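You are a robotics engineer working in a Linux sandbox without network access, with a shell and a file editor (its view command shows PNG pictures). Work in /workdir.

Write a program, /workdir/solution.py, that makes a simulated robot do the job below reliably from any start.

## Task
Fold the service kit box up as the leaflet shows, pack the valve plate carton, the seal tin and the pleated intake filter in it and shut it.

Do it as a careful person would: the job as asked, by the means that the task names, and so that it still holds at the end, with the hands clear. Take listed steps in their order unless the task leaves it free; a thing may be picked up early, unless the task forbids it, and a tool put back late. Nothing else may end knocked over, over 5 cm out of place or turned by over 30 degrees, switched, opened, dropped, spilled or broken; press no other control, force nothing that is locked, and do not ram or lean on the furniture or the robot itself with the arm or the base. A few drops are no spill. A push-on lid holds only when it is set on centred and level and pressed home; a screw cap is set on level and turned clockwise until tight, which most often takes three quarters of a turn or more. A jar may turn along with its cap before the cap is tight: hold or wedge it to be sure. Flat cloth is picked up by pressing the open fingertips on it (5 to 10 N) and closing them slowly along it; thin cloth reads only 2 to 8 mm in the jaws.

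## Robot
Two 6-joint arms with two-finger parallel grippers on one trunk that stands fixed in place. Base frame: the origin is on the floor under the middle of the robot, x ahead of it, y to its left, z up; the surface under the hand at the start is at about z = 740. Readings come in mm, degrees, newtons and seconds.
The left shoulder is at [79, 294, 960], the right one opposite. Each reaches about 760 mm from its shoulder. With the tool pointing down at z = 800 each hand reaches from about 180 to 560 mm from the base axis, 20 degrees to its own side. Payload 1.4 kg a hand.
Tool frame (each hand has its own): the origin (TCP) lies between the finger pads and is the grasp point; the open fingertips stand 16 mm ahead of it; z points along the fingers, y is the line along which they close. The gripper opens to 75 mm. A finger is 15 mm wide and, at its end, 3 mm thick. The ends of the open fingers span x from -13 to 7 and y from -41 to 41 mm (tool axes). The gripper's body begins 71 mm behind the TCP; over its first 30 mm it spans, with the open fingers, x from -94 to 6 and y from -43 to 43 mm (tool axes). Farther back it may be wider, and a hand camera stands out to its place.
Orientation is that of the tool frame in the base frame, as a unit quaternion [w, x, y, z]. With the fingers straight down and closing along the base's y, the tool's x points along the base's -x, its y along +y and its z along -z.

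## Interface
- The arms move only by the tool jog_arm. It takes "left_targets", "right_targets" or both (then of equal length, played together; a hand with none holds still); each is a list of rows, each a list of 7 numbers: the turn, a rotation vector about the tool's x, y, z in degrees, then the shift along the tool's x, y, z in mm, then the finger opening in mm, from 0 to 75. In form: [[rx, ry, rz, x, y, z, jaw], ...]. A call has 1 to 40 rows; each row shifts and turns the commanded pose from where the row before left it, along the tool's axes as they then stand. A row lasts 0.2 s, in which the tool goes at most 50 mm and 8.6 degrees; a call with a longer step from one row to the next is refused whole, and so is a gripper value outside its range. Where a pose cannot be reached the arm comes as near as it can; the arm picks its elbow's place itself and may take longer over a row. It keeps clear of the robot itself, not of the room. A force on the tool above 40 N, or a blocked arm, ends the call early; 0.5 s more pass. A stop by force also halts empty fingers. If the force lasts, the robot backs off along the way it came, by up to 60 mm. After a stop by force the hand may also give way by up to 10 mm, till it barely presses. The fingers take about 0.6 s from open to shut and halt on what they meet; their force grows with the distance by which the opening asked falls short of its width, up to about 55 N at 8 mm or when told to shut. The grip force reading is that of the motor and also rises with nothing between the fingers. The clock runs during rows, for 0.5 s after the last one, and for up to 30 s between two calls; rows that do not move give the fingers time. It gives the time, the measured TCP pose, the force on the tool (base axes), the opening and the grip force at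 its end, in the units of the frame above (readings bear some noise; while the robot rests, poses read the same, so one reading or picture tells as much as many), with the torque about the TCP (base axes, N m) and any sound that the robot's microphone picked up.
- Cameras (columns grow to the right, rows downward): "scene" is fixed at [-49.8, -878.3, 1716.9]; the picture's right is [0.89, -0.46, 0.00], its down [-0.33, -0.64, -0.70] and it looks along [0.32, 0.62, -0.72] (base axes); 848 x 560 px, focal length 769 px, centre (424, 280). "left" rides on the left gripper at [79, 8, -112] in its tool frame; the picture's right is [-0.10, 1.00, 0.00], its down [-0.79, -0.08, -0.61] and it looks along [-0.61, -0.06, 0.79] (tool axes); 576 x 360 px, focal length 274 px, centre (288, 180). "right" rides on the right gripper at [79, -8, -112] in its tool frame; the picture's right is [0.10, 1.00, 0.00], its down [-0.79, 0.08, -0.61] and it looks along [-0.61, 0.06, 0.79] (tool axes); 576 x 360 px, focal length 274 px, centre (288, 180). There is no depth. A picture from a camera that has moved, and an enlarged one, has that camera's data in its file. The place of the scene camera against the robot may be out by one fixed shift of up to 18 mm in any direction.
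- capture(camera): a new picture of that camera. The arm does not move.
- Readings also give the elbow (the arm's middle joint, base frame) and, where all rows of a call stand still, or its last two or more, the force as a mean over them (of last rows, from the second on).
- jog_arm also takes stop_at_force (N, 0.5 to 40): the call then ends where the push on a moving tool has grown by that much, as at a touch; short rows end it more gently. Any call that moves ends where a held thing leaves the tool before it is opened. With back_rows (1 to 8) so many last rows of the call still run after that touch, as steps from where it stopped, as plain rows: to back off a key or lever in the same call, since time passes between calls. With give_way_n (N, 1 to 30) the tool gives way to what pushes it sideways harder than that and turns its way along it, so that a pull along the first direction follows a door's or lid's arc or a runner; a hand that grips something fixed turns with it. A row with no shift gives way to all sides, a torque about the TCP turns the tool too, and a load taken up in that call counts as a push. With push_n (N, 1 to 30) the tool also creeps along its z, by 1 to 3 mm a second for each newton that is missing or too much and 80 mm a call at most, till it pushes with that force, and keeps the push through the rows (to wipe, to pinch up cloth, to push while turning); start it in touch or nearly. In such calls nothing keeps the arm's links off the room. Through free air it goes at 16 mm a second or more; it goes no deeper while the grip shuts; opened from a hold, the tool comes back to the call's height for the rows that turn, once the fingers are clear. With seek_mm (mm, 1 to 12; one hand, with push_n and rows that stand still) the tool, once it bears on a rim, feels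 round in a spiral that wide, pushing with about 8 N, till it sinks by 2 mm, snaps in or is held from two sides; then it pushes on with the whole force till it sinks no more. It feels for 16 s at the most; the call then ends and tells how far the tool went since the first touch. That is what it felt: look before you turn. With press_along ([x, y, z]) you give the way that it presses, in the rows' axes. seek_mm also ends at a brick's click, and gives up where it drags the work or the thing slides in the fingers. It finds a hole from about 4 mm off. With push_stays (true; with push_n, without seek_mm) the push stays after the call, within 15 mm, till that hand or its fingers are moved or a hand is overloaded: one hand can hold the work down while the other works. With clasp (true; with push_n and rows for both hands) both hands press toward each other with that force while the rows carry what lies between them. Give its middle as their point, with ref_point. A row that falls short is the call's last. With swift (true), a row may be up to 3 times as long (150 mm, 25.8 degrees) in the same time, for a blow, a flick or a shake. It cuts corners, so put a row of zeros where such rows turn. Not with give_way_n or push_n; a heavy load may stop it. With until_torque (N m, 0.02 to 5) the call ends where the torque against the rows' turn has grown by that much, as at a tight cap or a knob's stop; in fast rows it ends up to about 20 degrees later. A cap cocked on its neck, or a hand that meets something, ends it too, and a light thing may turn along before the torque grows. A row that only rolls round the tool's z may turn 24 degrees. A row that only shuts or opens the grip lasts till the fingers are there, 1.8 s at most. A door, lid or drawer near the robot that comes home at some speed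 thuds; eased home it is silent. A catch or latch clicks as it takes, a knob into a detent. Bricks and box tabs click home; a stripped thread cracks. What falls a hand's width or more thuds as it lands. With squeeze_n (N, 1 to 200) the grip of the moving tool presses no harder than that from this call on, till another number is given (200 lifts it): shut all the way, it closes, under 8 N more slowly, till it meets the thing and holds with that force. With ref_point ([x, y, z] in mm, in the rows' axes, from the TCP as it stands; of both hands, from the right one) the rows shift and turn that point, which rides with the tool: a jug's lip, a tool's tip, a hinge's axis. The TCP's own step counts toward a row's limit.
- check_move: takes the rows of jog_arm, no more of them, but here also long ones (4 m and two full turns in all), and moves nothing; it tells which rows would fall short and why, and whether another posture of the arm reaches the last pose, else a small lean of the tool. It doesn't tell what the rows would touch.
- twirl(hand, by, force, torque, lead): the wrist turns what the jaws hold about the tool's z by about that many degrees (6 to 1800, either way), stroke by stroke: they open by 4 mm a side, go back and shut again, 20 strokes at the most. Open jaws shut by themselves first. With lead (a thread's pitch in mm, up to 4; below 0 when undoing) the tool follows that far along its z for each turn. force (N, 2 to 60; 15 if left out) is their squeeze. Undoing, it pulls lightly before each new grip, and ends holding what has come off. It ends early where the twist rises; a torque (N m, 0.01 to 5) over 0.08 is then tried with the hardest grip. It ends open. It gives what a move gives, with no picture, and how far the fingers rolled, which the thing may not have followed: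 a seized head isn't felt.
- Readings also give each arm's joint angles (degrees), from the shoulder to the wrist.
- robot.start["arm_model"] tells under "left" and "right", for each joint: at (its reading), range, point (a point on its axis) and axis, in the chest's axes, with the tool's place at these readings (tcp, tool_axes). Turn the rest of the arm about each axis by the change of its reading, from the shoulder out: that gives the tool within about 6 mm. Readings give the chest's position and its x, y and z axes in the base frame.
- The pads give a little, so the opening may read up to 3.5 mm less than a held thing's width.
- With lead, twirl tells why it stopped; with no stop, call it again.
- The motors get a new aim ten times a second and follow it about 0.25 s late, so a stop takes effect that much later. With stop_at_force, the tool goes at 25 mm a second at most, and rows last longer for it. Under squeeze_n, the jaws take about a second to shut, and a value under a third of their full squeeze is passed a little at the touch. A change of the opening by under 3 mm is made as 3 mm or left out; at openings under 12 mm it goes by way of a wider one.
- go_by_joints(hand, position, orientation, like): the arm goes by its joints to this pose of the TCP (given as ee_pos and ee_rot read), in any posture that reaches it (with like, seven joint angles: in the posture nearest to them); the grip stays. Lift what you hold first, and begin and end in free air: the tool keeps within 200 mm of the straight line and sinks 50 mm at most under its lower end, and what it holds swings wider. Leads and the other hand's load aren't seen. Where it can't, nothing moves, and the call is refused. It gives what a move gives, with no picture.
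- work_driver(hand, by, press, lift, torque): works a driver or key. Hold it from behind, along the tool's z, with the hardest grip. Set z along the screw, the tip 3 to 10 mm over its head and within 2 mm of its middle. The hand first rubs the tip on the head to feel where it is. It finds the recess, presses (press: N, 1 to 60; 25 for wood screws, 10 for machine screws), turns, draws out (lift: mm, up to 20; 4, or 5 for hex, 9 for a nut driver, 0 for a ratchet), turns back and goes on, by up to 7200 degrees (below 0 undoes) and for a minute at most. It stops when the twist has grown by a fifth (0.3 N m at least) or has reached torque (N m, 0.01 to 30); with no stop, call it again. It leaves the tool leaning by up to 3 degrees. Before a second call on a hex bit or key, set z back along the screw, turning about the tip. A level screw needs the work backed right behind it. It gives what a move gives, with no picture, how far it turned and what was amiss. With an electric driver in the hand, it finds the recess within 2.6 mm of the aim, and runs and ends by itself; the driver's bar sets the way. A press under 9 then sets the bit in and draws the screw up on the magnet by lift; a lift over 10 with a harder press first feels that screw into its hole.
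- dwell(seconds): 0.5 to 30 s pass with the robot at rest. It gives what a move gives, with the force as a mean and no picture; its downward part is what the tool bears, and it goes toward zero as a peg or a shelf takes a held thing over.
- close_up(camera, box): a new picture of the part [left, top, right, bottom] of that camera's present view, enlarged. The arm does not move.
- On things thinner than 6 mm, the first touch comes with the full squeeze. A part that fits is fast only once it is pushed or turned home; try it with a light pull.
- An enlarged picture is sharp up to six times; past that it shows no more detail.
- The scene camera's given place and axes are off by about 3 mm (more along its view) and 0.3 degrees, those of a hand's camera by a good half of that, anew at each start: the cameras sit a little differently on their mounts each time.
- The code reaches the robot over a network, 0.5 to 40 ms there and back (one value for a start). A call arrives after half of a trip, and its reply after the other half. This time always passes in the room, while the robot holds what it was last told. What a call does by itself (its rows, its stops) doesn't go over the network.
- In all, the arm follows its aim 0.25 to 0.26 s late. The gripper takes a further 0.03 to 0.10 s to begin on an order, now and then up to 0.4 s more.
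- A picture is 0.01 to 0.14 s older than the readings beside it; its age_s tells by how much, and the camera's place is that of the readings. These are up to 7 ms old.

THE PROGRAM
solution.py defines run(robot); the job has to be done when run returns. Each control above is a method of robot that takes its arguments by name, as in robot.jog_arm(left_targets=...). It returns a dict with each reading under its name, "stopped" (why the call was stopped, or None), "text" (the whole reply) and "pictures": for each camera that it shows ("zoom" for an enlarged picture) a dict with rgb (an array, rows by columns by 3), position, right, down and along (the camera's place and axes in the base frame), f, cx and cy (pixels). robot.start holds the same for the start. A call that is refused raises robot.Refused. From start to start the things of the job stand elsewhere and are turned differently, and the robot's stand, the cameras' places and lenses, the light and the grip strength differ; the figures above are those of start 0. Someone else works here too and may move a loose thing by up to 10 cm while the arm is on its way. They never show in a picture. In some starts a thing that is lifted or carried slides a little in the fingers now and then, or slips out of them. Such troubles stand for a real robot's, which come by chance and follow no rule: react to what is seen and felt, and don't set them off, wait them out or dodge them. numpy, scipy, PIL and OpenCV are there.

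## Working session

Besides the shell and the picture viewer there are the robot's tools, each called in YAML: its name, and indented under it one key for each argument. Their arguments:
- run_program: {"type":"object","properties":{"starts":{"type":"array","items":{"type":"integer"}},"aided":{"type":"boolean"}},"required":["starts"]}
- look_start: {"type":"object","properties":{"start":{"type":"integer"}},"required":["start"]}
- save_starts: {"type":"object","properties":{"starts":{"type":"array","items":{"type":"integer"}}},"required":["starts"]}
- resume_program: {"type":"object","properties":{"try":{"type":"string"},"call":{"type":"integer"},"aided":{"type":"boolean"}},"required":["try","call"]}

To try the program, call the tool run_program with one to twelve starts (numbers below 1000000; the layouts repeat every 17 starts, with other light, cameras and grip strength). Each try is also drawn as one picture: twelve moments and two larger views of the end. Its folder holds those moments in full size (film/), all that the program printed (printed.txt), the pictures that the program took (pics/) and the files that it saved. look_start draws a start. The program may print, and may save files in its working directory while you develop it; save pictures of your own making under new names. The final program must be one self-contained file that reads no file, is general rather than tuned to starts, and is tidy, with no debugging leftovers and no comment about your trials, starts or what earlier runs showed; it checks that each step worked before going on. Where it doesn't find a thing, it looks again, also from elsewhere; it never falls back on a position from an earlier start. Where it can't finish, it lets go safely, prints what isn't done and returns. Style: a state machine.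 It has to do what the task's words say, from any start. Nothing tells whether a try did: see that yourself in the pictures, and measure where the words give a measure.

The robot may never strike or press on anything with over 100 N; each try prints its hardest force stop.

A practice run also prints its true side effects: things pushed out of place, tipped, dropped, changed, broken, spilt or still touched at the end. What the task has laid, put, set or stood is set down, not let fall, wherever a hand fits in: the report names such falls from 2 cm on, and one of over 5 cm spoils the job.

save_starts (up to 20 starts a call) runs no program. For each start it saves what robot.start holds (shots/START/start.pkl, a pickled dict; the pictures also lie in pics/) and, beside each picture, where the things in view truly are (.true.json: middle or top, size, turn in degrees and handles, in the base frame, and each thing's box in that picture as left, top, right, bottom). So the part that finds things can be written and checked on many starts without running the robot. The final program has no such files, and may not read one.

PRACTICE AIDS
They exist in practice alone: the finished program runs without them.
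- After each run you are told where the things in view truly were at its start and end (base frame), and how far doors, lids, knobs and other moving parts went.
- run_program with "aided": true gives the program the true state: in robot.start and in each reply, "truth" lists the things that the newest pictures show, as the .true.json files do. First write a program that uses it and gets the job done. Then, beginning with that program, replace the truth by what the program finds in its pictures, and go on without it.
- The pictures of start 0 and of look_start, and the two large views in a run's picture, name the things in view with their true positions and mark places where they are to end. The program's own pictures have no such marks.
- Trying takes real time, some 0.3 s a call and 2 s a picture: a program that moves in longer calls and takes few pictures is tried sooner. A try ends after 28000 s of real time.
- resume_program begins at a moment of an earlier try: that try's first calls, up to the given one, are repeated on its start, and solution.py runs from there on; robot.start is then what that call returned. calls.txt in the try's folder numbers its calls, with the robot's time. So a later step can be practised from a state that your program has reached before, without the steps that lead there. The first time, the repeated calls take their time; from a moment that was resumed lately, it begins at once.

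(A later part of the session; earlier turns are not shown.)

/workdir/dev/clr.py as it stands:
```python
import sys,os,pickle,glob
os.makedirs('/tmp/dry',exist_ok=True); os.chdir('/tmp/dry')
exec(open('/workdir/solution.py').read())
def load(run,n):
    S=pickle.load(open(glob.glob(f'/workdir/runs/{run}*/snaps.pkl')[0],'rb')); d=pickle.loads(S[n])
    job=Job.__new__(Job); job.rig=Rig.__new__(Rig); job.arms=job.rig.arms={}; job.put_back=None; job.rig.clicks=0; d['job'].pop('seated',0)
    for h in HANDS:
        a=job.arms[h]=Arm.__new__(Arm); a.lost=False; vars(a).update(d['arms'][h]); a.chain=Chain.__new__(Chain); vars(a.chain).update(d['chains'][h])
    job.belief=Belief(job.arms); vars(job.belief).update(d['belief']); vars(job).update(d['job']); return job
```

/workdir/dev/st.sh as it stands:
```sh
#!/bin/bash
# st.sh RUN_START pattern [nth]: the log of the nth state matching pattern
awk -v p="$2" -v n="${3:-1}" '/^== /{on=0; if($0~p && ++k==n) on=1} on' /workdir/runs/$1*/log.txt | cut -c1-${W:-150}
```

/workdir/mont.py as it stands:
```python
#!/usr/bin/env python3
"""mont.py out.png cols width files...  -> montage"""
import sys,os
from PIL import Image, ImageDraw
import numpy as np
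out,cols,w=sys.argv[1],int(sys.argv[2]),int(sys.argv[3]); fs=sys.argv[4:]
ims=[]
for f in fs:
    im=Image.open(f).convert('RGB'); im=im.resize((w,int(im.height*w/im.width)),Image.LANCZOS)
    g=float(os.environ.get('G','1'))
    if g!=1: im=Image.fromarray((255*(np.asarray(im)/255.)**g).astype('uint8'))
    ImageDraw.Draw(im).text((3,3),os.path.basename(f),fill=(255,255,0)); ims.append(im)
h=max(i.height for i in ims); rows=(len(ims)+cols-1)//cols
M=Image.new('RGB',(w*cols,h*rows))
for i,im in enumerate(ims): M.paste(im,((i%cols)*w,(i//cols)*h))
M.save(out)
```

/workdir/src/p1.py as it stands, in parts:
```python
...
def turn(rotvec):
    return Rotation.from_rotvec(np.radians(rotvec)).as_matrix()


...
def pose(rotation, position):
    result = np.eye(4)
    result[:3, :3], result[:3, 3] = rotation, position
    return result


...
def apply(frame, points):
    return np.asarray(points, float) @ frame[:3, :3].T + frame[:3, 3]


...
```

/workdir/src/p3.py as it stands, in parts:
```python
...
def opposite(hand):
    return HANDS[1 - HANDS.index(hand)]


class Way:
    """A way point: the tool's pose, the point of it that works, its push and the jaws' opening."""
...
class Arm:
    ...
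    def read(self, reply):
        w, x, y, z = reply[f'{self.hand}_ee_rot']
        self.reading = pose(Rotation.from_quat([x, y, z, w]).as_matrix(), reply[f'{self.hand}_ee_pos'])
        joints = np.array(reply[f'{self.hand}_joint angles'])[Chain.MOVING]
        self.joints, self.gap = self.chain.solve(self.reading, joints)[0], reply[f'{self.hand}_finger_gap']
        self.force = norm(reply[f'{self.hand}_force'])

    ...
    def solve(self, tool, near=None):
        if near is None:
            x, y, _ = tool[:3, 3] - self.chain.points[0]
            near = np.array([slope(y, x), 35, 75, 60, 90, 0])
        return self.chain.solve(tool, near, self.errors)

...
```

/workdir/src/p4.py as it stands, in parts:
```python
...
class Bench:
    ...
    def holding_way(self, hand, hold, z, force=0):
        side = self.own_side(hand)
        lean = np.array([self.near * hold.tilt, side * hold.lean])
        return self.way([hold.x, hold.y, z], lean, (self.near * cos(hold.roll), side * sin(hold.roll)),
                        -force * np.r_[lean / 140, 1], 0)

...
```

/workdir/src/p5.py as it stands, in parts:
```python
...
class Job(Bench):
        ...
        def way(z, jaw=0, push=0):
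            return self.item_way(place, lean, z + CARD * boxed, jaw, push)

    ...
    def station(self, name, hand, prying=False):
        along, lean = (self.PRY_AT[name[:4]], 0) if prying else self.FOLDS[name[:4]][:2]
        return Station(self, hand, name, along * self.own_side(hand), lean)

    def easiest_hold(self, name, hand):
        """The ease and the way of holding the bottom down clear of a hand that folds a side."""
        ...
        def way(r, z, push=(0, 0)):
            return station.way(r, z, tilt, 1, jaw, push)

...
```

```bash
cd /workdir; grep -c "other arm" runs/09[5-8]_start*/log.txt | grep -v ":0"; grep -h "other arm" runs/09[5-7]_start*/log.txt runs/098_start{3,6,7,13,14,16}/log.txt | cut -c1-150 | head; ls runs/098_start15/film
```

```text
runs/097_start3/log.txt:1
runs/098_start15/log.txt:18
runs/098_start3/log.txt:1
runs/098_start5/log.txt:1
runs/098_start7/log.txt:1
  TEXT 153 left hand out of reach, : row 5 (row 5: the arm would meet the other arm; short by 12.0 mm and 2.0 degrees)
  TEXT 165 left hand out of reach, : row 5 (row 5: the arm would meet the other arm; short by 15.0 mm and 2.0 degrees)
  TEXT 68 left hand out of reach, : row 3 (row 3: the arm would meet the other arm; short by 4.0 mm and 1.0 degrees)
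00_0s.png
01_14s.png
02_24s.png
03_35s.png
04_48s.png
05_53s.png
06_64s.png
07_69s.png
08_80s.png
09_91s.png
10_97s.png
11_105s.png
```

```bash
cd /workdir; cat > /tmp/s15b.py <<'E'
exec(open('/workdir/dev/clr.py').read())
import re
np.set_printoptions(precision=0,suppress=True,linewidth=170)
def skeleton(arm,q):
    c=arm.chain; turns = turn(c.axes * (q - c.zero)[:, None]); link=np.eye(4); P=[]
    for point, rotation in zip(c.points, turns):
        P.append(apply(link,point)); link = link @ pose(rotation, point - rotation @ point)
    T=link@c.tool
    return np.array(P[1:]+[apply(T,Way.WRIST),apply(T,[-44,0,-86])]),T
def segs(P): return [np.linspace(a,b,15) for a,b in zip(P,P[1:])]
names=['upper','fore','j4-5','j5-6','j6-wrist','body']
for run in sorted(glob.glob('/workdir/runs/09[578]_start*')):
    log=open(run+'/log.txt').read()
    for m in list(re.finditer(r'== (\d+) t=\d+ fold (side.) (\w+)',log))[:2]:
        try: self=load(run.split('/')[-1]+'/',int(m[1]))
        except Exception as e: continue
        name,hand=m[2],m[3]; other=opposite(hand)
        st=self.station(name,hand); e,h=self.easiest_hold(name,hand); hw=self.holding_way(other,h,3,20); L=self.arms[other]; R=self.arms[hand]
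        q=L.solve(hw.tool)[0]; A,_=skeleton(L,q); A2,_=skeleton(L,q+L.load(q,hw.point,hw.push)); o=''
        for r,z in((58,68),(20,38),(-25,30)):
            B,_=skeleton(R,R.solve(st.way(r,z,6,1,75).tool)[0])
            D=np.array([[cdist(a,b).min() for b in segs(B)] for a in segs(A)]); i,j=np.unravel_index(D.argmin(),D.shape)
            o+=f' | {D.min():.0f} {names[i]}/{names[j]} arm {D[:2].min():.0f},{D[:,:2].min():.0f}'
        print(run[-11:],name,hand,self.belief.place,tuple(h),o)
        if 'start15' in run: print(A,skeleton(R,R.solve(st.way(58,68,6,1,75).tool)[0])[0])
E
python /tmp/s15b.py
```

```text
(no output)
```

View /workdir/runs/098_start15/film/04_48s.png

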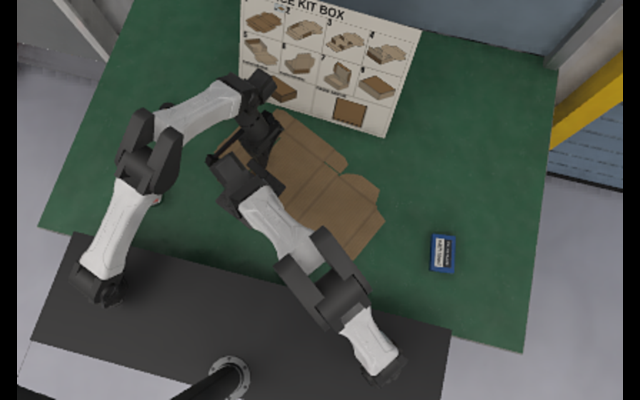

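```bash
cd /workdir; sed -i "s#glob.glob(f'/workdir/runs/{run}\*/snaps.pkl')\[0\]#sorted(glob.glob(f'/workdir/runs/{run}*/snaps.pkl'),key=len)[0]#" dev/clr.py; sed -i "s#load(run.split('/')\[-1\]+'/',#load(run.split('/')[-1],#" /tmp/s15b.py; python /tmp/s15b.py
```

```text
/095_start0 side- right [353.  38. 172.] (28, -32, 26, 12, 0)  | 158 j4-5/body arm 219,235 | 141 j4-5/body arm 201,204 | 118 body/body arm 172,189
/095_start0 side+ right [386. -20. 179.] (8, -32, 26, 0, 0)  | 183 fore/j4-5 arm 183,243 | 165 fore/j4-5 arm 165,223 | 136 body/body arm 147,204
095_start10 side- right [ 275. -123.  180.] (8, -44, 44, 0, 45)  | 158 j4-5/body arm 231,240 | 138 body/body arm 221,213 | 125 body/body arm 212,207
095_start10 side+ right [389. -25. 180.] (8, -32, 26, 0, 0)  | 181 fore/j4-5 arm 181,241 | 161 fore/j4-5 arm 161,220 | 133 body/body arm 141,199
/095_start2 side- left [ 323.   12. -163.] (28, 32, 26, 12, 0)  | 166 j4-5/body arm 229,241 | 144 body/body arm 211,210 | 120 body/body arm 179,196
/095_start2 side+ right [ 389.  -23. -180.] (8, -32, 26, 0, 0)  | 186 fore/j4-5 arm 186,247 | 168 fore/j4-5 arm 168,227 | 136 body/body arm 151,207
/095_start4 side+ left [ 532.   56. -162.] (8, 44, 26, 24, 0)  | 158 fore/j4-5 arm 158,218 | 153 fore/j4-5 arm 153,209 | 135 body/body arm 158,204
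/095_start4 side- right [ 364.  -22. -180.] (28, -32, 26, 12, 0)  | 171 j4-5/body arm 245,237 | 149 body/body arm 229,203 | 123 body/body arm 207,182
/095_start9 side- right [327.  -7. 163.] (28, -32, 26, 12, 0)  | 165 j4-5/body arm 223,244 | 149 j4-5/body arm 206,213 | 127 body/body arm 175,198
/095_start9 side+ right [391. -18. 179.] (8, -32, 26, 0, 0)  | 186 fore/j4-5 arm 186,244 | 169 fore/j4-5 arm 169,225 | 140 body/body arm 152,206
/097_start1 side- right [355. -74. 162.] (28, -32, 26, 12, 0)  | 155 j4-5/body arm 212,240 | 139 j4-5/body arm 197,210 | 127 body/body arm 173,197
/097_start1 side+ left [390. -27. 179.] (8, 32, 26, 0, 0)  | 168 fore/j4-5 arm 168,221 | 152 j4-5/j4-5 arm 152,204 | 125 body/body arm 141,188
097_start12 side+ right [388.  84. 180.] (8, -32, 26, 0, 0)  | 168 fore/j4-5 arm 168,218 | 157 fore/j4-5 arm 157,207 | 137 body/body arm 143,195
097_start12 side- right [364. -24. 180.] (28, -32, 26, 12, 0)  | 166 j4-5/body arm 240,235 | 146 body/body arm 223,200 | 121 body/body arm 201,182
/097_start3 side+ right [408.  10. 181.] (8, -32, 26, 0, 0)  | 175 fore/j4-5 arm 175,235 | 160 fore/j4-5 arm 160,218 | 132 body/body arm 142,200
/097_start3 side- right [365. -25. 180.] (28, -32, 26, 12, 0)  | 152 j4-5/body arm 226,224 | 133 j4-5/body arm 209,190 | 109 body/body arm 186,175
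/097_start5 side+ right [406.  29. 174.] (8, -32, 26, 0, 0)  | 169 fore/j4-5 arm 169,223 | 158 fore/j4-5 arm 158,211 | 141 body/body arm 142,197
/097_start5 side- right [364. -26. 180.] (28, -32, 26, 12, 0)  | 145 j4-5/body arm 213,228 | 126 j4-5/body arm 198,195 | 116 j5-6/body arm 179,182
/097_start8 side+ right [459. -16. 166.] (8, -32, 26, 0, 0)  | 151 fore/j4-5 arm 151,212 | 147 fore/j4-5 arm 147,201 | 131 body/body arm 139,193
/097_start8 side- right [366. -26. 179.] (28, -32, 26, 12, 0)  | 165 j4-5/body arm 240,232 | 142 body/body arm 222,198 | 115 body/body arm 200,180
098_start13 side+ left [313. -65.  -5.] (-28, -44, 44, 0, 45)  | 175 j4-5/body arm 227,261 | 150 body/body arm 215,235 | 132 body/body arm 197,226
098_start13 side- left [390.  25.   1.] (-8, -32, 26, 0, 0)  | 185 fore/j4-5 arm 185,246 | 167 fore/j4-5 arm 167,226 | 138 body/body arm 148,206
098_start14 side+ right [ 415.  -29. -154.] (8, -32, 26, 0, 0)  | 201 j5-6/body arm 209,263 | 164 body/body arm 187,230 | 132 body/body arm 174,202
098_start14 side- right [ 364.  -23. -179.] (28, -32, 26, 12, 0)  | 153 j4-5/body arm 225,226 | 135 j4-5/body arm 209,192 | 114 body/body arm 188,178
098_start15 side+ right [450.  12. 152.] (28, -32, 26, 0, 0)  | 112 fore/j4-5 arm 112,176 | 118 fore/j4-5 arm 118,176 | 121 fore/j4-5 arm 121,180
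[[  79.  293.  960.]
 [ 308.  205. 1058.]
 [ 530.  121.  973.]
 [ 559.  110.  895.]
 [ 515.  111.  867.]
 [ 524.  125.  902.]
 [ 504.   96.  826.]] [[  71. -284.  960.]
 [ 156. -162. 1178.]
 [ 288.   28. 1076.]
 [ 325.   80. 1022.]
 [ 312.   60.  975.]
 [ 303.   49. 1011.]
 [ 323.   73.  933.]]
098_start15 side+ right [452.   9. 152.] (28, -32, 26, 0, 0)  | 115 fore/j4-5 arm 115,179 | 122 fore/j4-5 arm 122,179 | 125 fore/j4-5 arm 125,183
[[  79.  293.  960.]
 [ 308.  206. 1058.]
 [ 532.  122.  978.]
 [ 562.  111.  901.]
 [ 518.  113.  872.]
 [ 526.  126.  908.]
 [ 507.   97.  832.]] [[  72. -284.  960.]
 [ 157. -163. 1178.]
 [ 290.   26. 1076.]
 [ 327.   78. 1022.]
 [ 314.   58.  975.]
 [ 305.   47. 1011.]
 [ 325.   71.  933.]]
098_start16 side+ right [465. -34. 182.] (8, -32, 26, 0, 0)  | 181 fore/j4-5 arm 181,237 | 163 j4-5/j4-5 arm 163,215 | 133 body/body arm 149,196
098_start16 side- right [365. -22. 180.] (28, -32, 26, 12, 0)  | 162 j4-5/body arm 235,233 | 144 j4-5/body arm 218,199 | 123 body/body arm 197,181
/098_start3 side+ right [408.  12. 181.] (8, -32, 26, 0, 0)  | 176 fore/j4-5 arm 176,236 | 160 fore/j4-5 arm 160,218 | 133 body/body arm 143,201
/098_start3 side- right [367. -27. 180.] (28, -32, 26, 12, 0)  | 155 j4-5/body arm 229,226 | 136 j4-5/body arm 211,192 | 112 body/body arm 188,177
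/098_start5 side+ right [407.  29. 174.] (8, -32, 26, 0, 0)  | 169 fore/j4-5 arm 169,223 | 158 fore/j4-5 arm 158,211 | 141 body/body arm 142,197
/098_start5 side- right [365. -27. 180.] (28, -32, 26, 12, 0)  | 145 j4-5/body arm 213,229 | 127 j4-5/body arm 198,195 | 116 j5-6/body arm 180,182
/098_start6 side+ left [379. -81. 168.] (8, 32, 26, 0, 0)  | 177 fore/j4-5 arm 177,234 | 159 fore/j4-5 arm 159,215 | 129 body/body arm 143,197
/098_start6 side- right [365. -25. 179.] (28, -32, 26, 12, 0)  | 159 j4-5/body arm 235,226 | 136 body/body arm 217,191 | 110 body/body arm 194,174
/098_start7 side+ left [360.  -7. 157.] (8, 32, 26, 0, 0)  | 194 j4-5/j4-5 arm 197,255 | 163 j4-5/j4-5 arm 179,226 | 137 body/body arm 170,200
/098_start7 side- right [367. -24. 180.] (28, -32, 26, 12, 0)  | 154 j4-5/body arm 224,229 | 137 j4-5/body arm 208,195 | 121 body/body arm 187,179
```

```bash
cd /workdir; W=200 dev/st.sh 098_start16 "pack" 1;  W=200 dev/st.sh 098_start16 "pack" 2; W=200 dev/st.sh 098_start16 "pack" 3
```

```text
== 478 t=796 pack carton items [('carton', '546,-423,65'), ('tin', '531,221,0'), ('filter', '530,320,110')]
 479 sight:1291 r[-159,376,73] e[2,3,-7] g75 |
  look 480 r FAILED 0/0 box4,2,1 inner=90(98)
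 481 sight:1291 r[-167,393,48] e[-1,-2,3] g75 |
  look 482 r FAILED 22/3 box4,2,1 inner=90(98)
 483 sight:1291 r[-155,414,41] e[2,1,-4] g75 |
  look 484 r FAILED 10/1 box4,2,1 inner=90(98)
 485 sight:1291 r[-164,393,43] e[2,0,-2] g75 |
  look 486 r FAILED 12/1 box4,2,1 inner=90(98)
 487 pick:1317 r[-159,414,34] e[-1,-1,2] g75 |
 489 pick:1319 r[-159,415,6] e[-2,0,2] g75 |
 490 pick:1320 grip r[-158,415,3] e[0,0,-1] g58 |
 491 pack:1372 r[35,8,71] e[2,3,-4] g58 | carton=355,-7,813,6
  look 492 r 79/0 box5,1,0 inner=90(98)
 493 set_down:1333 r[35,7,62] e[2,2,-0] g58 | carton=357,-5,804,4
 495 set_down:1335 r[35,3,19] e[2,-2,4] g58 | carton=358,-3,779,30
 496 set_down:1336 r[34,2,14] e[1,-2,9] f[0,0,-3] g58 | carton=358,-3,776,34
 497 set_down:1340 grip r[36,4,5] e[3,-1,0] f[0,0,-3] g69 |
 498 set_down:1341 r[31,0,77] e[-2,-5,2] g69 |
 499 set_down:1342 r[33,2,93] e[0,-3,2] g75 |
  look 500 r 94/0 box4,1,0 top=88(81) inner=90(98)
== 500 t=833 pack tin items [('tin', '531,221,0'), ('filter', '530,320,110')]
 501 park:1019 r[87,356,172] e[0,1,2] g75 |
 502 sight:1291 l[-120,-267,78] e[0,4,-2] g75 |
  look 503 l 105/0 box4,1,0 top=88(81) inner=90(98)
 504 sight:1291 l[-118,-265,41] e[4,0,-4] g75 |
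  look 505 l 57/0 box4,1,0 top=88(81) inner=90(98)
 506 pick:1317 l[-124,-260,33] e[-1,-1,1] g75 |
 507 pick:1319 l[-125,-260,7] e[-2,0,3] g75 |
 508 pick:1320 grip l[-125,-259,7] e[-1,1,3] g52 |
 509 pack:1372 l[-36,34,77] e[0,7,2] g52 | tin=420,-69,817,1
  look 510 l FAILED 26/43 box4,1,0 top=88(81) inner=90(98)
 510 pack:1372 l[-36,34,77] e[0,7,2] g52 |
TROUBLE 510 the left hand cannot reach [428. -54. 920.]
 511 set_down:1333 l[-125,-262,28] e[-2,-2,3] g52 | tin=526,222,771,0
 515 set_down:1335 l[-123,-260,13] e[1,-1,1] g52 | tin=524,223,757,1
 516 set_down:1336 l[-121,-261,6] e[3,-1,4] f[0,0,-3] g52 | tin=522,223,750,0
 517 set_down:1340 grip l[-121,-260,3] e[3,-1,1] f[0,0,-3] g63 |
 518 set_down:1341 l[-124,-260,68] e[-1,0,-4] g63 |
 519 set_down:1342 l[-122,-260,85] e[2,0,-3] g74 |
 520 withdraw:1243 l[-123,-260,87] e[0,0,-1] g74 |
 521 park:1019 l[121,-403,171] e[-1,1,1] g74 |
 522 survey:1078 l[150,-253,251] e[0,-1,1] g74 r[129,208,253] e[0,1,3] g75 |
 525 survey:1078 l[43,-257,248] e[-2,0,-2] g74 r[24,202,249] e[-1,0,-1] g75 |
  look 527 l 244/0 box7,2,1 top=90(81) inner=90(98)
  look 527 r 352/8 box6,0,0 top=90(81) inner=90(98)
  look 527 l 139/0 box6,2,1 top=90(81) inner=90(98)
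  look 527 r 183/2 box7,1,0 top=90(81) inner=90(98)
== 527 t=874 pack tin items [('tin', '527,225,0'), ('filter', '351,-22,0')]
 528 park:1019 r[88,355,169] e[-1,-1,-1] g75 |
 529 sight:1291 l[-102,-259,80] e[1,0,-0] g74 |
  look 530 l FAILED 3/0 box7,1,0 top=90(81) inner=90(98)
 531 sight:1291 l[-114,-260,45] e[-2,1,0] g74 |
  look 532 l FAILED 0/0 box7,1,0 top=90(81) inner=90(98)
 533 pick:1317 l[-117,-260,34] e[0,1,2] g74 |
 537 pick:1319 l[-117,-260,6] e[0,1,2] g74 |
 538 pick:1320 grip l[-117,-260,5] e[0,1,1] g52 | tin=522,226,750,0
 539 pack:1372 l[-34,29,78] e[2,2,3] g52 | tin=424,-61,819,1
  look 540 l FAILED 32/13 box7,1,0 top=90(81) inner=90(98)
 541 pack:1372 l[-46,38,165] e[-4,5,-0] g52 | tin=435,-72,906,4
  look 542 l 138/0 box6,0,0 top=90(81) inner=90(98)
 542 pack:1372 l[-49,35,162] e[-4,5,-0] g52 |
TROUBLE 542 the left hand cannot reach [436. -56. 896.]
 542 set_down:1333 l[-49,35,162] e[-4,5,-0] g52 |
  TEXT 543 heard: thud
 543 withdraw:1243 l[-48,34,163] e[-3,4,1] g72 | tin=434,-71,753,0
 543 park:1019 l[-48,34,163] e[-3,4,1] g72 |
 544 withdraw:1243 l[-41,29,140] e[4,-1,-22] g75 |
 544 park:1019 l[-41,29,140] e[4,-1,-22] g75 |
 544 park:1019 l[-41,29,140] e[4,-1,-22] g75 |
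```

```bash
cd /workdir; W=200 dev/st.sh 098_start13 "tip" 1; W=200 dev/st.sh 098_start13 "pack" 1;  W=200 dev/st.sh 098_start13 "pack" 2; W=200 dev/st.sh 098_start13 "pack" 3
```

```text
== 455 t=759 tip
 456 park:1019 r[-127,-405,171] e[0,1,1] g75 |
 457 tip:1746 l[-2,-70,77] e[-2,-2,2] g50 |
  look 458 l 94/0 box0,9,2 inner=90(97)
 459 tip:1747 l[-3,-70,25] e[-3,-2,0] g50 |
 460 tip:1748 grip l[-3,-70,23] e[-3,-2,-2] g9 |
 461 tip:1749 grip l[-3,-70,23] e[-3,-2,-2] g9 |
 462 tip:1754 l[-2,117,-5] e[-2,6,-5] f[0,2,-5] g9 | top=84 back=6 box=393,35,750,3
 463 tip:1754 l[-2,114,-6] e[-2,12,-6] f[0,2,-6] g9 | back=19 box=392,47,765,2
 464 tip:1754 l[-3,109,-6] e[-3,12,-6] f[0,2,-8] g9 | back=34 box=392,57,782,2
 465 tip:1754 l[-2,106,-6] e[-2,12,-6] f[0,3,-9]F9 g9 | back=50 box=391,70,796,2
 466 tip:1754 l[-3,103,-5] e[-3,10,-5] f[0,3,-9]F15 g9 | inner=95 back=68 box=391,89,808,3
 467 tip:1755 wait |
 468 tip:1757 l[5,192,-8] e[5,-4,-8] f[0,0,-2] g9 | back=29 box=401,25,742,2
 469 tip:1758 l[4,-70,25] e[4,-2,0] g9 | inner=98
 470 tip:1760 grip l[4,-69,26] e[4,-1,1] g50 |
 471 tip:1761 l[1,-68,89] e[1,0,-0] g50 |
  look 472 l 88/0 box-2,8,1 back=29(28)
== 472 t=792 pack carton items [('carton', '512,-350,-1'), ('tin', '530,340,180'), ('filter', '350,400,110')]
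 473 park:1019 l[-82,356,170] e[0,4,0] g75 |
 474 sight:1291 r[67,-390,74] e[-1,1,-6] g75 |
  look 475 r FAILED 0/0 box-2,8,1
 476 sight:1291 r[80,-394,41] e[-2,1,-4] g75 |
  look 477 r FAILED 0/0 box-2,8,1
 478 pick:1317 r[88,-398,34] e[0,-1,2] g75 |
 482 pick:1319 r[89,-398,7] e[1,-1,3] g75 |
 483 pick:1320 grip r[90,-398,7] e[2,0,3] g58 |
 484 pack:1372 r[-37,-3,69] e[-4,-2,-6] g58 | box=355,138,760,351 carton=363,19,809,2
  look 485 r FAILED 0/106 box43,-103,13
 486 pack:1372 r[-35,-1,157] e[-2,-1,-8] g58 | box=355,136,741,351 carton=365,22,897,2
  look 487 r 118/0 box-4,7,1
 488 pack:1372 r[26,-109,71] e[-3,0,-4] g58 | carton=365,22,812,2
TROUBLE 488 the box has moved
 489 set_down:1333 r[225,-473,23] e[-3,-2,-2] g58 | carton=504,-364,764,1
 491 set_down:1335 r[227,-471,12] e[-2,1,0] g58 | carton=505,-364,754,1
 492 set_down:1336 r[225,-471,7] e[-3,1,5] f[0,0,-3] g58 | carton=504,-363,749,0
 493 set_down:1340 grip r[225,-471,2] e[-3,1,-0] f[0,0,-3] g69 |
 494 set_down:1341 r[231,-470,71] e[3,2,-1] g69 |
 495 set_down:1342 r[229,-470,88] e[1,2,0] g75 |
 496 withdraw:1243 r[229,-470,89] e[1,2,1] g75 |
 497 park:1019 r[12,-524,173] e[4,2,3] g75 |
 498 survey:1078 l[-107,74,250] e[0,1,0] g75 r[-47,-380,250] e[-1,3,-0] g75 |
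 501 survey:1078 l[-3,88,247] e[0,1,-3] g75 r[58,-367,249] e[0,1,-1] g75 |
  look 503 l 343/6 box-2,9,1 top=90(83) inner=90(96)
  look 503 r 191/0 box-2,7,1 top=90(83) inner=90(96)
  look 503 l 176/3 box-2,8,1 top=89(83) inner=90(96)
  look 503 r 83/0 box-1,7,1 top=89(83) inner=90(96)
 504 survey:1078 l[-56,8,252] e[-1,-2,2] g75 r[-9,-309,254] e[3,-1,4] g75 |
  look 506 l 276/2 box-2,7,1 inner=90(96)
  look 506 r FAILED 0/0 box-2,7,1 inner=90(96)
 507 survey:1078 l[-50,182,251] e[-2,-1,1] g75 r[43,-470,251] e[1,2,1] g75 |
  look 509 l 197/7 box-3,8,1 inner=90(96)
  look 509 r 32/0 box-2,7,1 inner=90(96)
 510 survey:1078 l[12,271,252] e[1,0,2] g75 r[122,-542,251] e[1,0,1] g75 |
  look 512 l 28/0 box-3,7,1 inner=90(96)
  look 512 r FAILED 0/0 box-3,7,1 inner=90(96)
 513 survey:1078 l[11,272,248] e[-1,2,-2] g75 r[121,-542,250] e[0,0,-0] g75 |
  look 515 l 335/0 box-3,8,1 inner=90(96)
  look 515 r 134/0 box-3,8,1 inner=90(96)
== 515 t=855 pack carton items [('carton', '510,-356,176'), ('tin', '524,348,0'), ('filter', '345,401,0')]
 516 park:1019 l[-92,225,170] e[1,0,-0] g75 |
 517 sight:1291 r[208,-475,80] e[1,0,0] g75 |
  look 518 r FAILED 0/0 box-3,8,1 inner=90(96)
 519 sight:1291 r[218,-472,45] e[1,0,0] g75 |
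  look 520 r FAILED 0/0 box-3,8,1 inner=90(96)
 521 pick:1317 r[224,-472,34] e[0,-1,2] g75 |
 525 pick:1319 r[225,-472,7] e[1,0,3] g75 |
 526 pick:1320 grip r[224,-472,5] e[0,0,1] g58 |
 527 pack:1372 r[-37,1,75] e[-4,1,-0] g58 | carton=317,142,814,1
  look 528 r 116/0 box-3,8,1 inner=90(96)
 529 set_down:1333 r[-37,0,63] e[-4,1,1] g58 | carton=318,144,806,1
 531 set_down:1335 r[-34,-5,15] e[-1,-4,-0] g58 | carton=321,138,758,1
 532 set_down:1336 r[-34,-5,9] e[-1,-5,4] f[0,0,-3] g58 | carton=321,137,752,0
 533 set_down:1340 grip r[-34,-5,7] e[-1,-4,2] f[0,0,-3] g69 |
 534 set_down:1341 r[-31,-2,66] e[2,-1,-9] g69 |
 535 set_down:1342 r[-31,-3,82] e[2,-2,-9] g75 |
  look 536 r 132/0 box-3,7,1 inner=90(96)
== 536 t=889 pack tin items [('tin', '524,348,0'), ('filter', '345,401,0')]
 537 park:1019 r[10,-525,169] e[-1,2,-1] g75 |
 538 sight:1291 l[126,224,80] e[0,0,-0] g75 |
  look 539 l 54/4 box-3,7,1 inner=90(96)
TROUBLE 539 the tin is not where it was
 540 withdraw:1243 l[126,225,80] e[1,0,-0] g75 |
 541 park:1019 l[-93,228,170] e[1,2,-0] g75 |
 542 survey:1078 l[-106,73,251] e[1,0,1] g75 r[-46,-380,248] e[0,3,-2] g75 |
 545 survey:1078 l[-2,85,248] e[2,-2,-2] g75 r[55,-367,247] e[-4,2,-3] g75 |
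  look 547 l 344/5 box-2,9,1 top=90(83) inner=90(96)
  look 547 r 185/0 box-2,7,1 top=90(83) inner=90(96)
  look 547 l 173/2 box-2,9,1 top=89(83) inner=90(96)
  look 547 r 85/0 box-2,8,1 top=89(83) inner=90(96)
 548 survey:1078 l[-54,9,250] e[1,0,-0] g75 r[-13,-310,249] e[-1,-2,-1] g75 |
  look 550 l 267/2 box-2,7,1 inner=90(96)
  look 550 r FAILED 0/0 box-2,7,1 inner=90(96)
```

```bash
cd /workdir; sed -n 1,215p src/p2.py; grep -n "ITEMS" -A12 src/p1.py | head -40
```

```text
# ---------------------------------------------------------------- pictures

def ramp(value, zero, one):
    return np.clip((value - zero) / (one - zero), 0, 1)


def sample(image, pixels):
    grid = np.asarray(pixels, 'f4').reshape(len(pixels), -1, 2)
    return cv2.remap(image, grid[..., 0], grid[..., 1], cv2.INTER_LINEAR).reshape(pixels.shape[:-1])


class Picture:
    """A hand camera's picture, taken with open jaws and sorted by colour."""

    # the open gripper as the left camera sees it
    GRIPPER = np.array([(214, 151), (97, 270), (155, 359), (449, 359), (507, 278), (468, 226),
                        (360, 139), (358, 160), (373, 268), (300, 274), (290, 305), (224, 310),
                        (222, 175)])
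    # the outline of one open finger's end in the tool frame
    FINGER = np.array([(-12.5, 37.5, 8.5), (-4, 37.5, 16.8), (5.6, 37.5, 15.6), (5.5, 40.5, 16.1),
                       (5.5, 45, -8.8)])
    SHIFTS = np.dstack(np.meshgrid(*[np.arange(-12, 12.1, 0.25)] * 2)).reshape(-1, 2)

    def __init__(self, hand, data):
        self.hand, self.focal = hand, data['f']
        self.centre = np.array([data['cx'], data['cy']]) - 0.5
        self.read = pose_from_axes([data[k] for k in ('right', 'down', 'along')], data['position'])
        self.camera = self.read
        self.shape = data['rgb'].shape[:2]
        gripper = self.GRIPPER if hand == 'left' else self.GRIPPER * [-1, 1] + [575, 0]
        hidden = cv2.fillPoly(np.zeros(self.shape, 'u1'), [gripper.astype('i4')], 1)
        self.open = (1 - cv2.dilate(hidden, np.ones((19, 19)))).astype('f4')

        rgb = cv2.GaussianBlur(data['rgb'].astype('f4'), (0, 0), 0.8)
        grey = rgb[320:350, 220:360].mean((0, 1))  # the gripper's body gives the white balance
        r, g, b = (rgb * (grey.mean() / grey).astype('f4')).transpose(2, 0, 1)
        total = r + g + b + 15
        self.light, self.green = g, g - r
        self.mat = ramp((g - r) / total, 0.02, 0.09) * ramp((g - b) / total, -0.01, 0.02)
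        self.card = ramp((r - g) / total, 0.02, 0.045) * ramp((r - b) / total, 0.06, 0.1)
        self.amber = ramp((g - b) / total, 0.08, 0.13) * (r > g)
        dark = ramp(total / (3 * grey.mean() + 15), 1.7, 1.4) * ramp(abs(g - r) / total, 0.05, 0.03)
        self.cues = {'carton': ramp((b - r) / total, 0.18, 0.26) * ramp((b - g) / total, 0.04, 0.1),
                     'tin': ramp((r - g) / total, 0.11, 0.17) * ramp((g - b) / total, 0.07, 0.04),
                     'filter': dark * self.open}

    def project(self, points):
        """Pixels of points in the camera's frame."""
        return points[..., :2] / np.maximum(points[..., 2:], 5) * self.focal + self.centre

    def finger_match(self, corners, side):
        """For each shift, how well a finger's outline (camera frame) lies on a dark to light edge."""
        points, directions = along_outline(self.project(corners), 1.5)
        normals = side * directions[:, 1::-1] * [1, -1]
        pixels = points[:, :2] + self.SHIFTS[:, None]
        step = sample(self.light, pixels + normals) - sample(self.light, pixels - normals)
        return np.clip(step, -20, 20).mean(1)

    def on_plane(self, pixel, z):
        ray = self.camera[:3, :3] @ [*((pixel - self.centre) / self.focal), 1]
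        return (self.camera[:3, 3] + ray * (z - self.camera[2, 3]) / min(ray[2], -1e-3))[:2]

    def from_above(self, image, grid):
        """An image's values at the grid's points on the table."""
        return sample(image, self.project(apply(inverse(self.camera), grid)))

    def paint(self, mask, points, hull=False):
        """Fill a polygon that is given in the camera's frame, as far as it is before the lens."""
        if points[:, 2].min() < 20:
            kept = []
            for a, b in zip(points, np.roll(points, -1, 0)):
                if a[2] >= 20:
                    kept.append(a)
                if (a[2] >= 20) != (b[2] >= 20):
                    kept.append(a + (b - a) * (20 - a[2]) / (b[2] - a[2]))
            points = np.array(kept)
        if len(points):
            pixels = np.round(self.project(points) * 16).astype('i4')
            cv2.fillPoly(mask, [cv2.convexHull(pixels) if hull else pixels], 255, shift=4)
        return mask

    def silhouette(self, view, angles, names=PANELS):
        """The mask of these panels; view takes the box's frame to the camera's."""
        frames, mask = panel_frames(angles), np.zeros(self.shape, 'u1')
        for name in names:
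            for z in (0, CARD / 2, CARD):
                self.paint(mask, apply(view @ frames[name], at_height(PANELS[name][3], z)))
        return mask

    def outline(self, view, angles):
        """Points on the box's silhouette: their panels, places on them, pixels and normals."""
        frames, mask, found = panel_frames(angles), self.silhouette(view, angles), []
        for index, (name, (points, directions)) in enumerate(EDGES.items()):
            frame = view @ frames[name]
            low, high, ahead = (self.project(apply(frame, points + step))
                                for step in (0, [0, 0, CARD], directions))
            across = (ahead - low)[:, ::-1] * [1, -1]
            across /= np.linalg.norm(across, axis=1, keepdims=True) + 1e-9
            for normals in (across, -across):
                upper = ((high - low) * normals).sum(1, keepdims=True) > 0
                pixels = np.where(upper, high, low)
                inside, near, far = (sample(mask, pixels + k * normals) for k in (-1.5, 2, 4))
                keep = (inside > 128) & (near < 60) & (far < 60) & (apply(frame, points)[:, 2] > 20)
                keep &= ((pixels > 4) & (pixels < np.array(self.shape[::-1]) - 5)).all(1)
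                places = points + upper * [0, 0, CARD]
                found.append((np.full(keep.sum(), index), places[keep], pixels[keep], normals[keep]))
        return [np.concatenate(column) for column in zip(*found)]

    def edges_near(self, pixels, normals, reach):
        """How far along each normal the card gives way to the mat, and where it does at all."""
        steps = np.arange(-reach - 7, reach + 5.0)
        line = pixels[:, None] + steps[:, None] * normals[:, None]
        mat, card = (np.c_[np.zeros(len(line)), np.cumsum(sample(image, line), 1)]
                     for image in (self.mat, self.card))
        i = np.arange(7, len(steps) - 3)
        score = (mat[:, i + 4] - 2 * mat[:, i] + mat[:, i - 4]) / 4
        score *= ramp(card[:, i] - card[:, i - 7], 0, 2.5)
        best = (score - 0.25 * abs(steps[i] - 0.5) / reach).argmax(1)
        fine = steps[i][best, None] - 0.5 + np.arange(-3, 3.1, 0.5)
        green = sample(self.green, pixels[:, None] + fine[..., None] * normals[:, None])
        weight = np.maximum(np.diff(green, axis=1), 0) ** 2 + 1e-9
        offsets = (weight * (fine[:, 1:] - 0.25)).sum(1) / weight.sum(1)
        return offsets, score[np.arange(len(line)), best] > 0.5

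    def agreement(self, view, angles):
        """For each panel, how many outline points the picture bears out and how many it refutes."""
        panels, _, pixels, normals = self.outline(view, angles)
        right = wrong = np.zeros(0, bool)
        if len(panels):
            offsets, found = self.edges_near(pixels, normals, 4)
            right = found & (abs(offsets) < 2)
            wrong = ~right & ((sample(self.mat, pixels - 3 * normals) > 0.6)
                              | (sample(self.card, pixels + 3 * normals) > 0.6))
        return [np.bincount(panels[which], minlength=len(PANELS)) for which in (right, wrong)]

    def best_angles(self, view, angles, doubt):
        """The angles in doubt, near the expected ones, that cover most card and least mat."""
        own = carried_by(next(iter(doubt)))
        others = self.silhouette(view, angles, [name for name in PANELS if name not in own])
        gain = (self.card - self.mat) * (cv2.dilate(others, np.ones((5, 5))) == 0)
        step = (3, 6, 15)[len(doubt) - 1]
        tried = itertools.product(*[range(low, high + 1, step) for low, high in doubt.values()])
        tried = np.array([[angles[name] for name in doubt], *tried], float)
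        masks = (self.silhouette(view, {**angles, **dict(zip(doubt, row))}, own) for row in tried)
        scores = np.array([cv2.mean(gain, mask)[0] * cv2.countNonZero(mask) for mask in masks])
        fitting = tried[scores > scores.max() - max(40, 0.04 * abs(scores.max()))]
        return dict(zip(doubt, min(fitting, key=lambda row: norm(row - tried[0]))))

    def box_guesses(self, around, angles, shift, swing):
        """The best few places (x, y, yaw) for the box within shift and swing of a place."""
        cell, half = 5, 68
        steps = np.arange(-half - shift // cell, half + shift // cell + 1) * cell
        grid = np.dstack([*np.meshgrid(around[0] + steps, around[1] + steps),
                          np.full((len(steps),) * 2, TABLE)])
        evidence = self.from_above(self.card - self.mat, grid)
        eye, frames, guesses = self.camera[:3, 3], panel_frames(angles), []
        for yaw in around[2] + np.arange(-swing, swing + 1, 4):
            shadow = np.zeros((2 * half + 1,) * 2, 'f4')
            for name, panel in PANELS.items():
                points = apply(on_table(*around[:2], yaw) @ frames[name], at_height(panel[3], 1))
                stretch = (eye[2] - TABLE) / np.maximum(eye[2] - points[:, 2:], 30)
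                cast = (eye + (points - eye) * stretch)[:, :2] - around[:2]
                cv2.fillPoly(shadow, [np.round(cast / cell + half).astype('i4')], 1)
            _, score, _, best = cv2.minMaxLoc(cv2.matchTemplate(evidence, shadow, cv2.TM_CCORR))
            guesses.append((score, *(around[:2] + steps[half + np.array(best)]), yaw))
        chosen = []
        for _, *place in sorted(guesses, reverse=True):
            if len(chosen) < 4 and all(abs(wrap(place[2] - other[2])) > 12 for other in chosen):
                chosen.append(np.array(place))
        return chosen

    def item_mask(self, name, place, grow=0, whole=True):
        """An item's silhouette at (x, y, yaw), or that of its top."""
        outline, height, _ = ITEMS[name]
        outline = np.array(outline) * (1 + grow / norm(outline[0]))
        points = np.vstack([at_height(outline, z) for z in (height * (not whole), height)])
        points = apply(inverse(self.camera) @ on_table(*place), points)
        return self.paint(np.zeros(self.shape, 'u1'), points, hull=True) > 0

    def blobs(self, name):
        """Where on the table there are patches of an item's colour of about the right size."""
        cue = cv2.morphologyEx((self.cues[name] > 0.5).astype('u1'), cv2.MORPH_CLOSE, np.ones((5, 5)))
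        _, _, stats, middles = cv2.connectedComponentsWithStats(cue)
        for area, middle in zip(stats[1:, cv2.CC_STAT_AREA], middles[1:]):
            spot = self.on_plane(middle, TABLE + ITEMS[name][1])
            if area > 20 and 130 < spot[0] < 720 and abs(spot[1]) < 660:
                if 0.05 < area / (self.item_mask(name, [*spot, 0]).sum() + 1) < 1.8:
                    yield spot

    def sightings(self, name):
        """The places (x, y, yaw) where an item shows, each with its size in pixels."""
        cue, found = self.cues[name], []
        ground = np.minimum(self.mat + self.card * (1 - cue), 1)
        thing = (1 - 2 * ground) * self.open
        # the wall of the tin mirrors the mat, and that of the filter is the colour of card
        whole = name == 'carton'
        moves = np.vstack([np.zeros(3), np.eye(3), -np.eye(3)])

        def score(place):
            return thing[self.item_mask(name, place, whole=whole)].sum()

        for spot in self.blobs(name):
            place = max((np.array([*spot, yaw]) for yaw in range(0, 180, 15 if whole else 180)), key=score)
            for step in (8, 8, 8, 4, 4, 4, 2, 2, 2, 1, 1, 1):
                place = max(place + step * moves * [1, 1, whole], key=score)
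            inside = self.item_mask(name, place, whole=whole)
            ring = self.item_mask(name, place, 12) & ~self.item_mask(name, place, 4)
            middle = self.project(apply(inverse(self.camera) @ on_table(*place), [0, 0, 10]))
            size, margin = inside.sum(), min(*middle, *(self.shape[::-1] - middle))
            if not size or margin < 0.3 * math.sqrt(size) or self.open[inside].mean() < 0.75:
                continue
            alone = (ground * self.open)[ring].sum() > 0.6 * self.open[ring].sum()
            pleats = name != 'filter' or self.amber[self.item_mask(name, place)].mean() > 0.02
196:ITEMS = {
197-    'carton': ([(46, 29), (-46, 29), (-46, -29), (46, -29)], 18, 58),
198-    'tin': (disc(26.5), 20, 53),
199-    'filter': (disc(23), 22, 46),
200-}
201-
202-
203-def panel_frames(angles):
204-    """Where each panel's flat outline goes in the box's frame at these crease angles."""
205-    frames = {'base': np.eye(4)}
206-    for name in CREASES:
207-        parent, point, axis, _ = PANELS[name]
208-        bend = np.array([*axis, 0.0]) * angles.get(name, 0)
```

```bash
cd /workdir; cat dev/it.py; ls runs/098_start16/pics | tail -30 | tr '\n' ' '; ls runs/098_start13/pics | tail -12 | tr '\n' ' '
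```

```text
# offline test of item sightings: it.py RUN_START name [from to]
import sys,pickle,glob,time,json,os,re
src=''.join(open(f'/workdir/src/p{i}.py').read() for i in (1,2,3))
src=src.replace("            if alone and pleats","            DBG(name,place,size,(ground * self.open)[ring].sum()/self.open[ring].sum(),pleats,thing[inside].mean(),cue[inside].mean())\n            if alone and pleats")
src=src.replace("            if area > 20 and","            DB2(area,spot,self.item_mask(name, [*spot, 0]).sum())\n            if area > 20 and")
def DBG(n,p,*a): print('   cand',p.round(),np.round(a,2))
def DB2(a,s,m):
    if a>10 and V: print('   blob',a,s.round(),m)
exec(src); V=1
from PIL import Image
d='/workdir/runs/'+sys.argv[1]; name=sys.argv[2]; lo,hi=map(int,sys.argv[3:5])
S=pickle.load(open(d+'/snaps.pkl','rb')); k=min(k for k in S if k>0 and k>=hi*0.8); S=pickle.loads(S[k])
for f in sorted(glob.glob(f'{d}/pics/*_left.json')+glob.glob(f'{d}/pics/*_right.json')):
    n=int(os.path.basename(f).split('_')[0]); h=f.split('_')[-1][:-5]
    if not lo<=n<=hi: continue
    j=json.load(open(f)); j['rgb']=np.array(Image.open(f[:-4]+'png').convert('RGB')); p=Picture(h,j)
    a=Arm.__new__(Arm); vars(a).update(S['arms'][h]); a.chain=Chain.__new__(Chain); vars(a.chain).update(S['chains'][h])
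    T=p.read@inverse(a.mount); q=a.chain.solve(T,a.solve(T)[0])[0]; p.camera=a.tool(q)@a.lens
    print(n,h); print('  ->',[(x[0].round(),x[1]) for x in p.sightings(name)])
535_right.json 535_right.png 537_right.json 537_right.png 543_right.json 543_right.png 551_right.json 551_right.png 555_left.json 555_left.png 557_left.json 557_left.png 562_left.json 562_left.png 575_left.json 575_left.png 576_right.json 576_right.png 578_left.json 578_left.png 579_right.json 579_right.png 583_left.json 583_left.png 585_left.json 585_left.png 593_left.json 593_left.png 595_left.json 595_left.png 662_left.json 662_left.png 663_right.json 663_right.png 665_left.json 665_left.png 666_right.json 666_right.png 668_left.json 668_left.png 669_right.json 669_right.png 
```

```bash
cd /workdir; sed -n 215,222p src/p2.py; ls runs/098_start16/pics | grep png | tr '\n' ' '; echo; ls runs/098_start13/pics | grep png | tr '\n' ' '; echo; grep -n capture runs/098_start16/calls.txt | sed -n 55,75p | tr '\n' ';'
```

```text
            pleats = name != 'filter' or self.amber[self.item_mask(name, place)].mean() > 0.02
            if alone and pleats and thing[inside].mean() > 0.25 and cue[inside].mean() > 0.06:
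                found.append((place, size))
        return sorted(found, key=lambda sighting: -sighting[1])


def true_mount(mount, pictures):
    """Correct the camera's place on the hand by where its pictures show the fingertips."""
000_left.png 000_right.png 000_scene.png 002_left.png 003_right.png 005_left.png 006_right.png 011_left.png 013_left.png 035_right.png 060_left.png 068_right.png 082_right.png 096_right.png 100_right.png 107_right.png 109_right.png 132_left.png 139_right.png 152_right.png 168_right.png 173_left.png 179_right.png 189_right.png 201_right.png 207_left.png 217_left.png 227_left.png 240_left.png 242_left.png 245_right.png 260_right.png 268_left.png 289_right.png 298_left.png 328_left.png 336_left.png 352_right.png 358_right.png 360_right.png 383_right.png 402_right.png 422_left.png 428_right.png 437_right.png 452_right.png 454_right.png 465_right.png 486_right.png 488_right.png 499_right.png 511_right.png 514_right.png 529_right.png 531_right.png 533_right.png 535_right.png 537_right.png 543_right.png 551_right.png 555_left.png 557_left.png 562_left.png 575_left.png 576_right.png 578_left.png 579_right.png 583_left.png 585_left.png 593_left.png 595_left.png 
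000_left.png 000_right.png 000_scene.png 002_left.png 003_right.png 005_left.png 006_right.png 010_left.png 013_left.png 033_left.png 036_left.png 038_left.png 056_left.png 078_right.png 086_left.png 101_left.png 120_left.png 124_left.png 131_left.png 133_left.png 154_right.png 162_left.png 174_left.png 188_left.png 193_right.png 198_left.png 207_left.png 219_left.png 226_right.png 235_right.png 245_right.png 258_right.png 260_right.png 263_left.png 280_left.png 287_right.png 308_left.png 315_right.png 346_left.png 370_left.png 391_left.png 414_right.png 422_left.png 432_left.png 447_left.png 449_left.png 461_left.png 483_left.png 485_left.png 494_left.png 503_left.png 507_left.png 521_left.png 524_right.png 526_right.png 535_right.png 537_right.png 549_left.png 550_right.png 552_left.png 553_right.png 555_left.png 556_right.png 558_left.png 559_right.png 562_left.png 563_right.png 565_left.png 566_right.png 569_right.png 571_right.png 579_right.png 587_right.png 591_left.png 595_left.png 596_right.png 598_left.png 599_right.png 601_left.png 602_right.png 605_left.png 609_left.png 610_right.png 612_left.png 613_right.png 615_left.png 616_right.png 619_left.png 624_left.png 625_right.png 627_left.png 628_right.png 630_left.png 631_right.png 634_left.png 638_left.png 639_right.png 641_left.png 642_right.png 644_left.png 645_right.png 647_left.png 648_right.png 651_left.png 655_left.png 656_right.png 658_left.png 659_right.png 662_left.png 663_right.png 665_left.png 666_right.png 668_left.png 669_right.png 
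486:486 813.1 s capture;492:492 824.1 s capture;500:500 833.2 s capture;503:503 842.9 s capture;505:505 844.9 s capture;510:510 853.2 s capture;523:523 872.1 s capture;524:524 872.2 s capture;526:526 873.7 s capture;527:527 873.8 s capture;530:530 882.0 s capture;532:532 884.1 s capture;540:540 896.2 s capture;542:542 898.4 s capture;
```

```bash
cd /workdir; P=runs/098_start16/pics; Q=runs/098_start13/pics; python mont.py /tmp/m.png 3 576 $P/531_right.png $P/533_right.png $P/535_right.png $P/537_right.png $P/543_right.png $Q/591_left.png $Q/605_left.png $Q/595_left.png $Q/598_left.png
```

```text
(no output)
```

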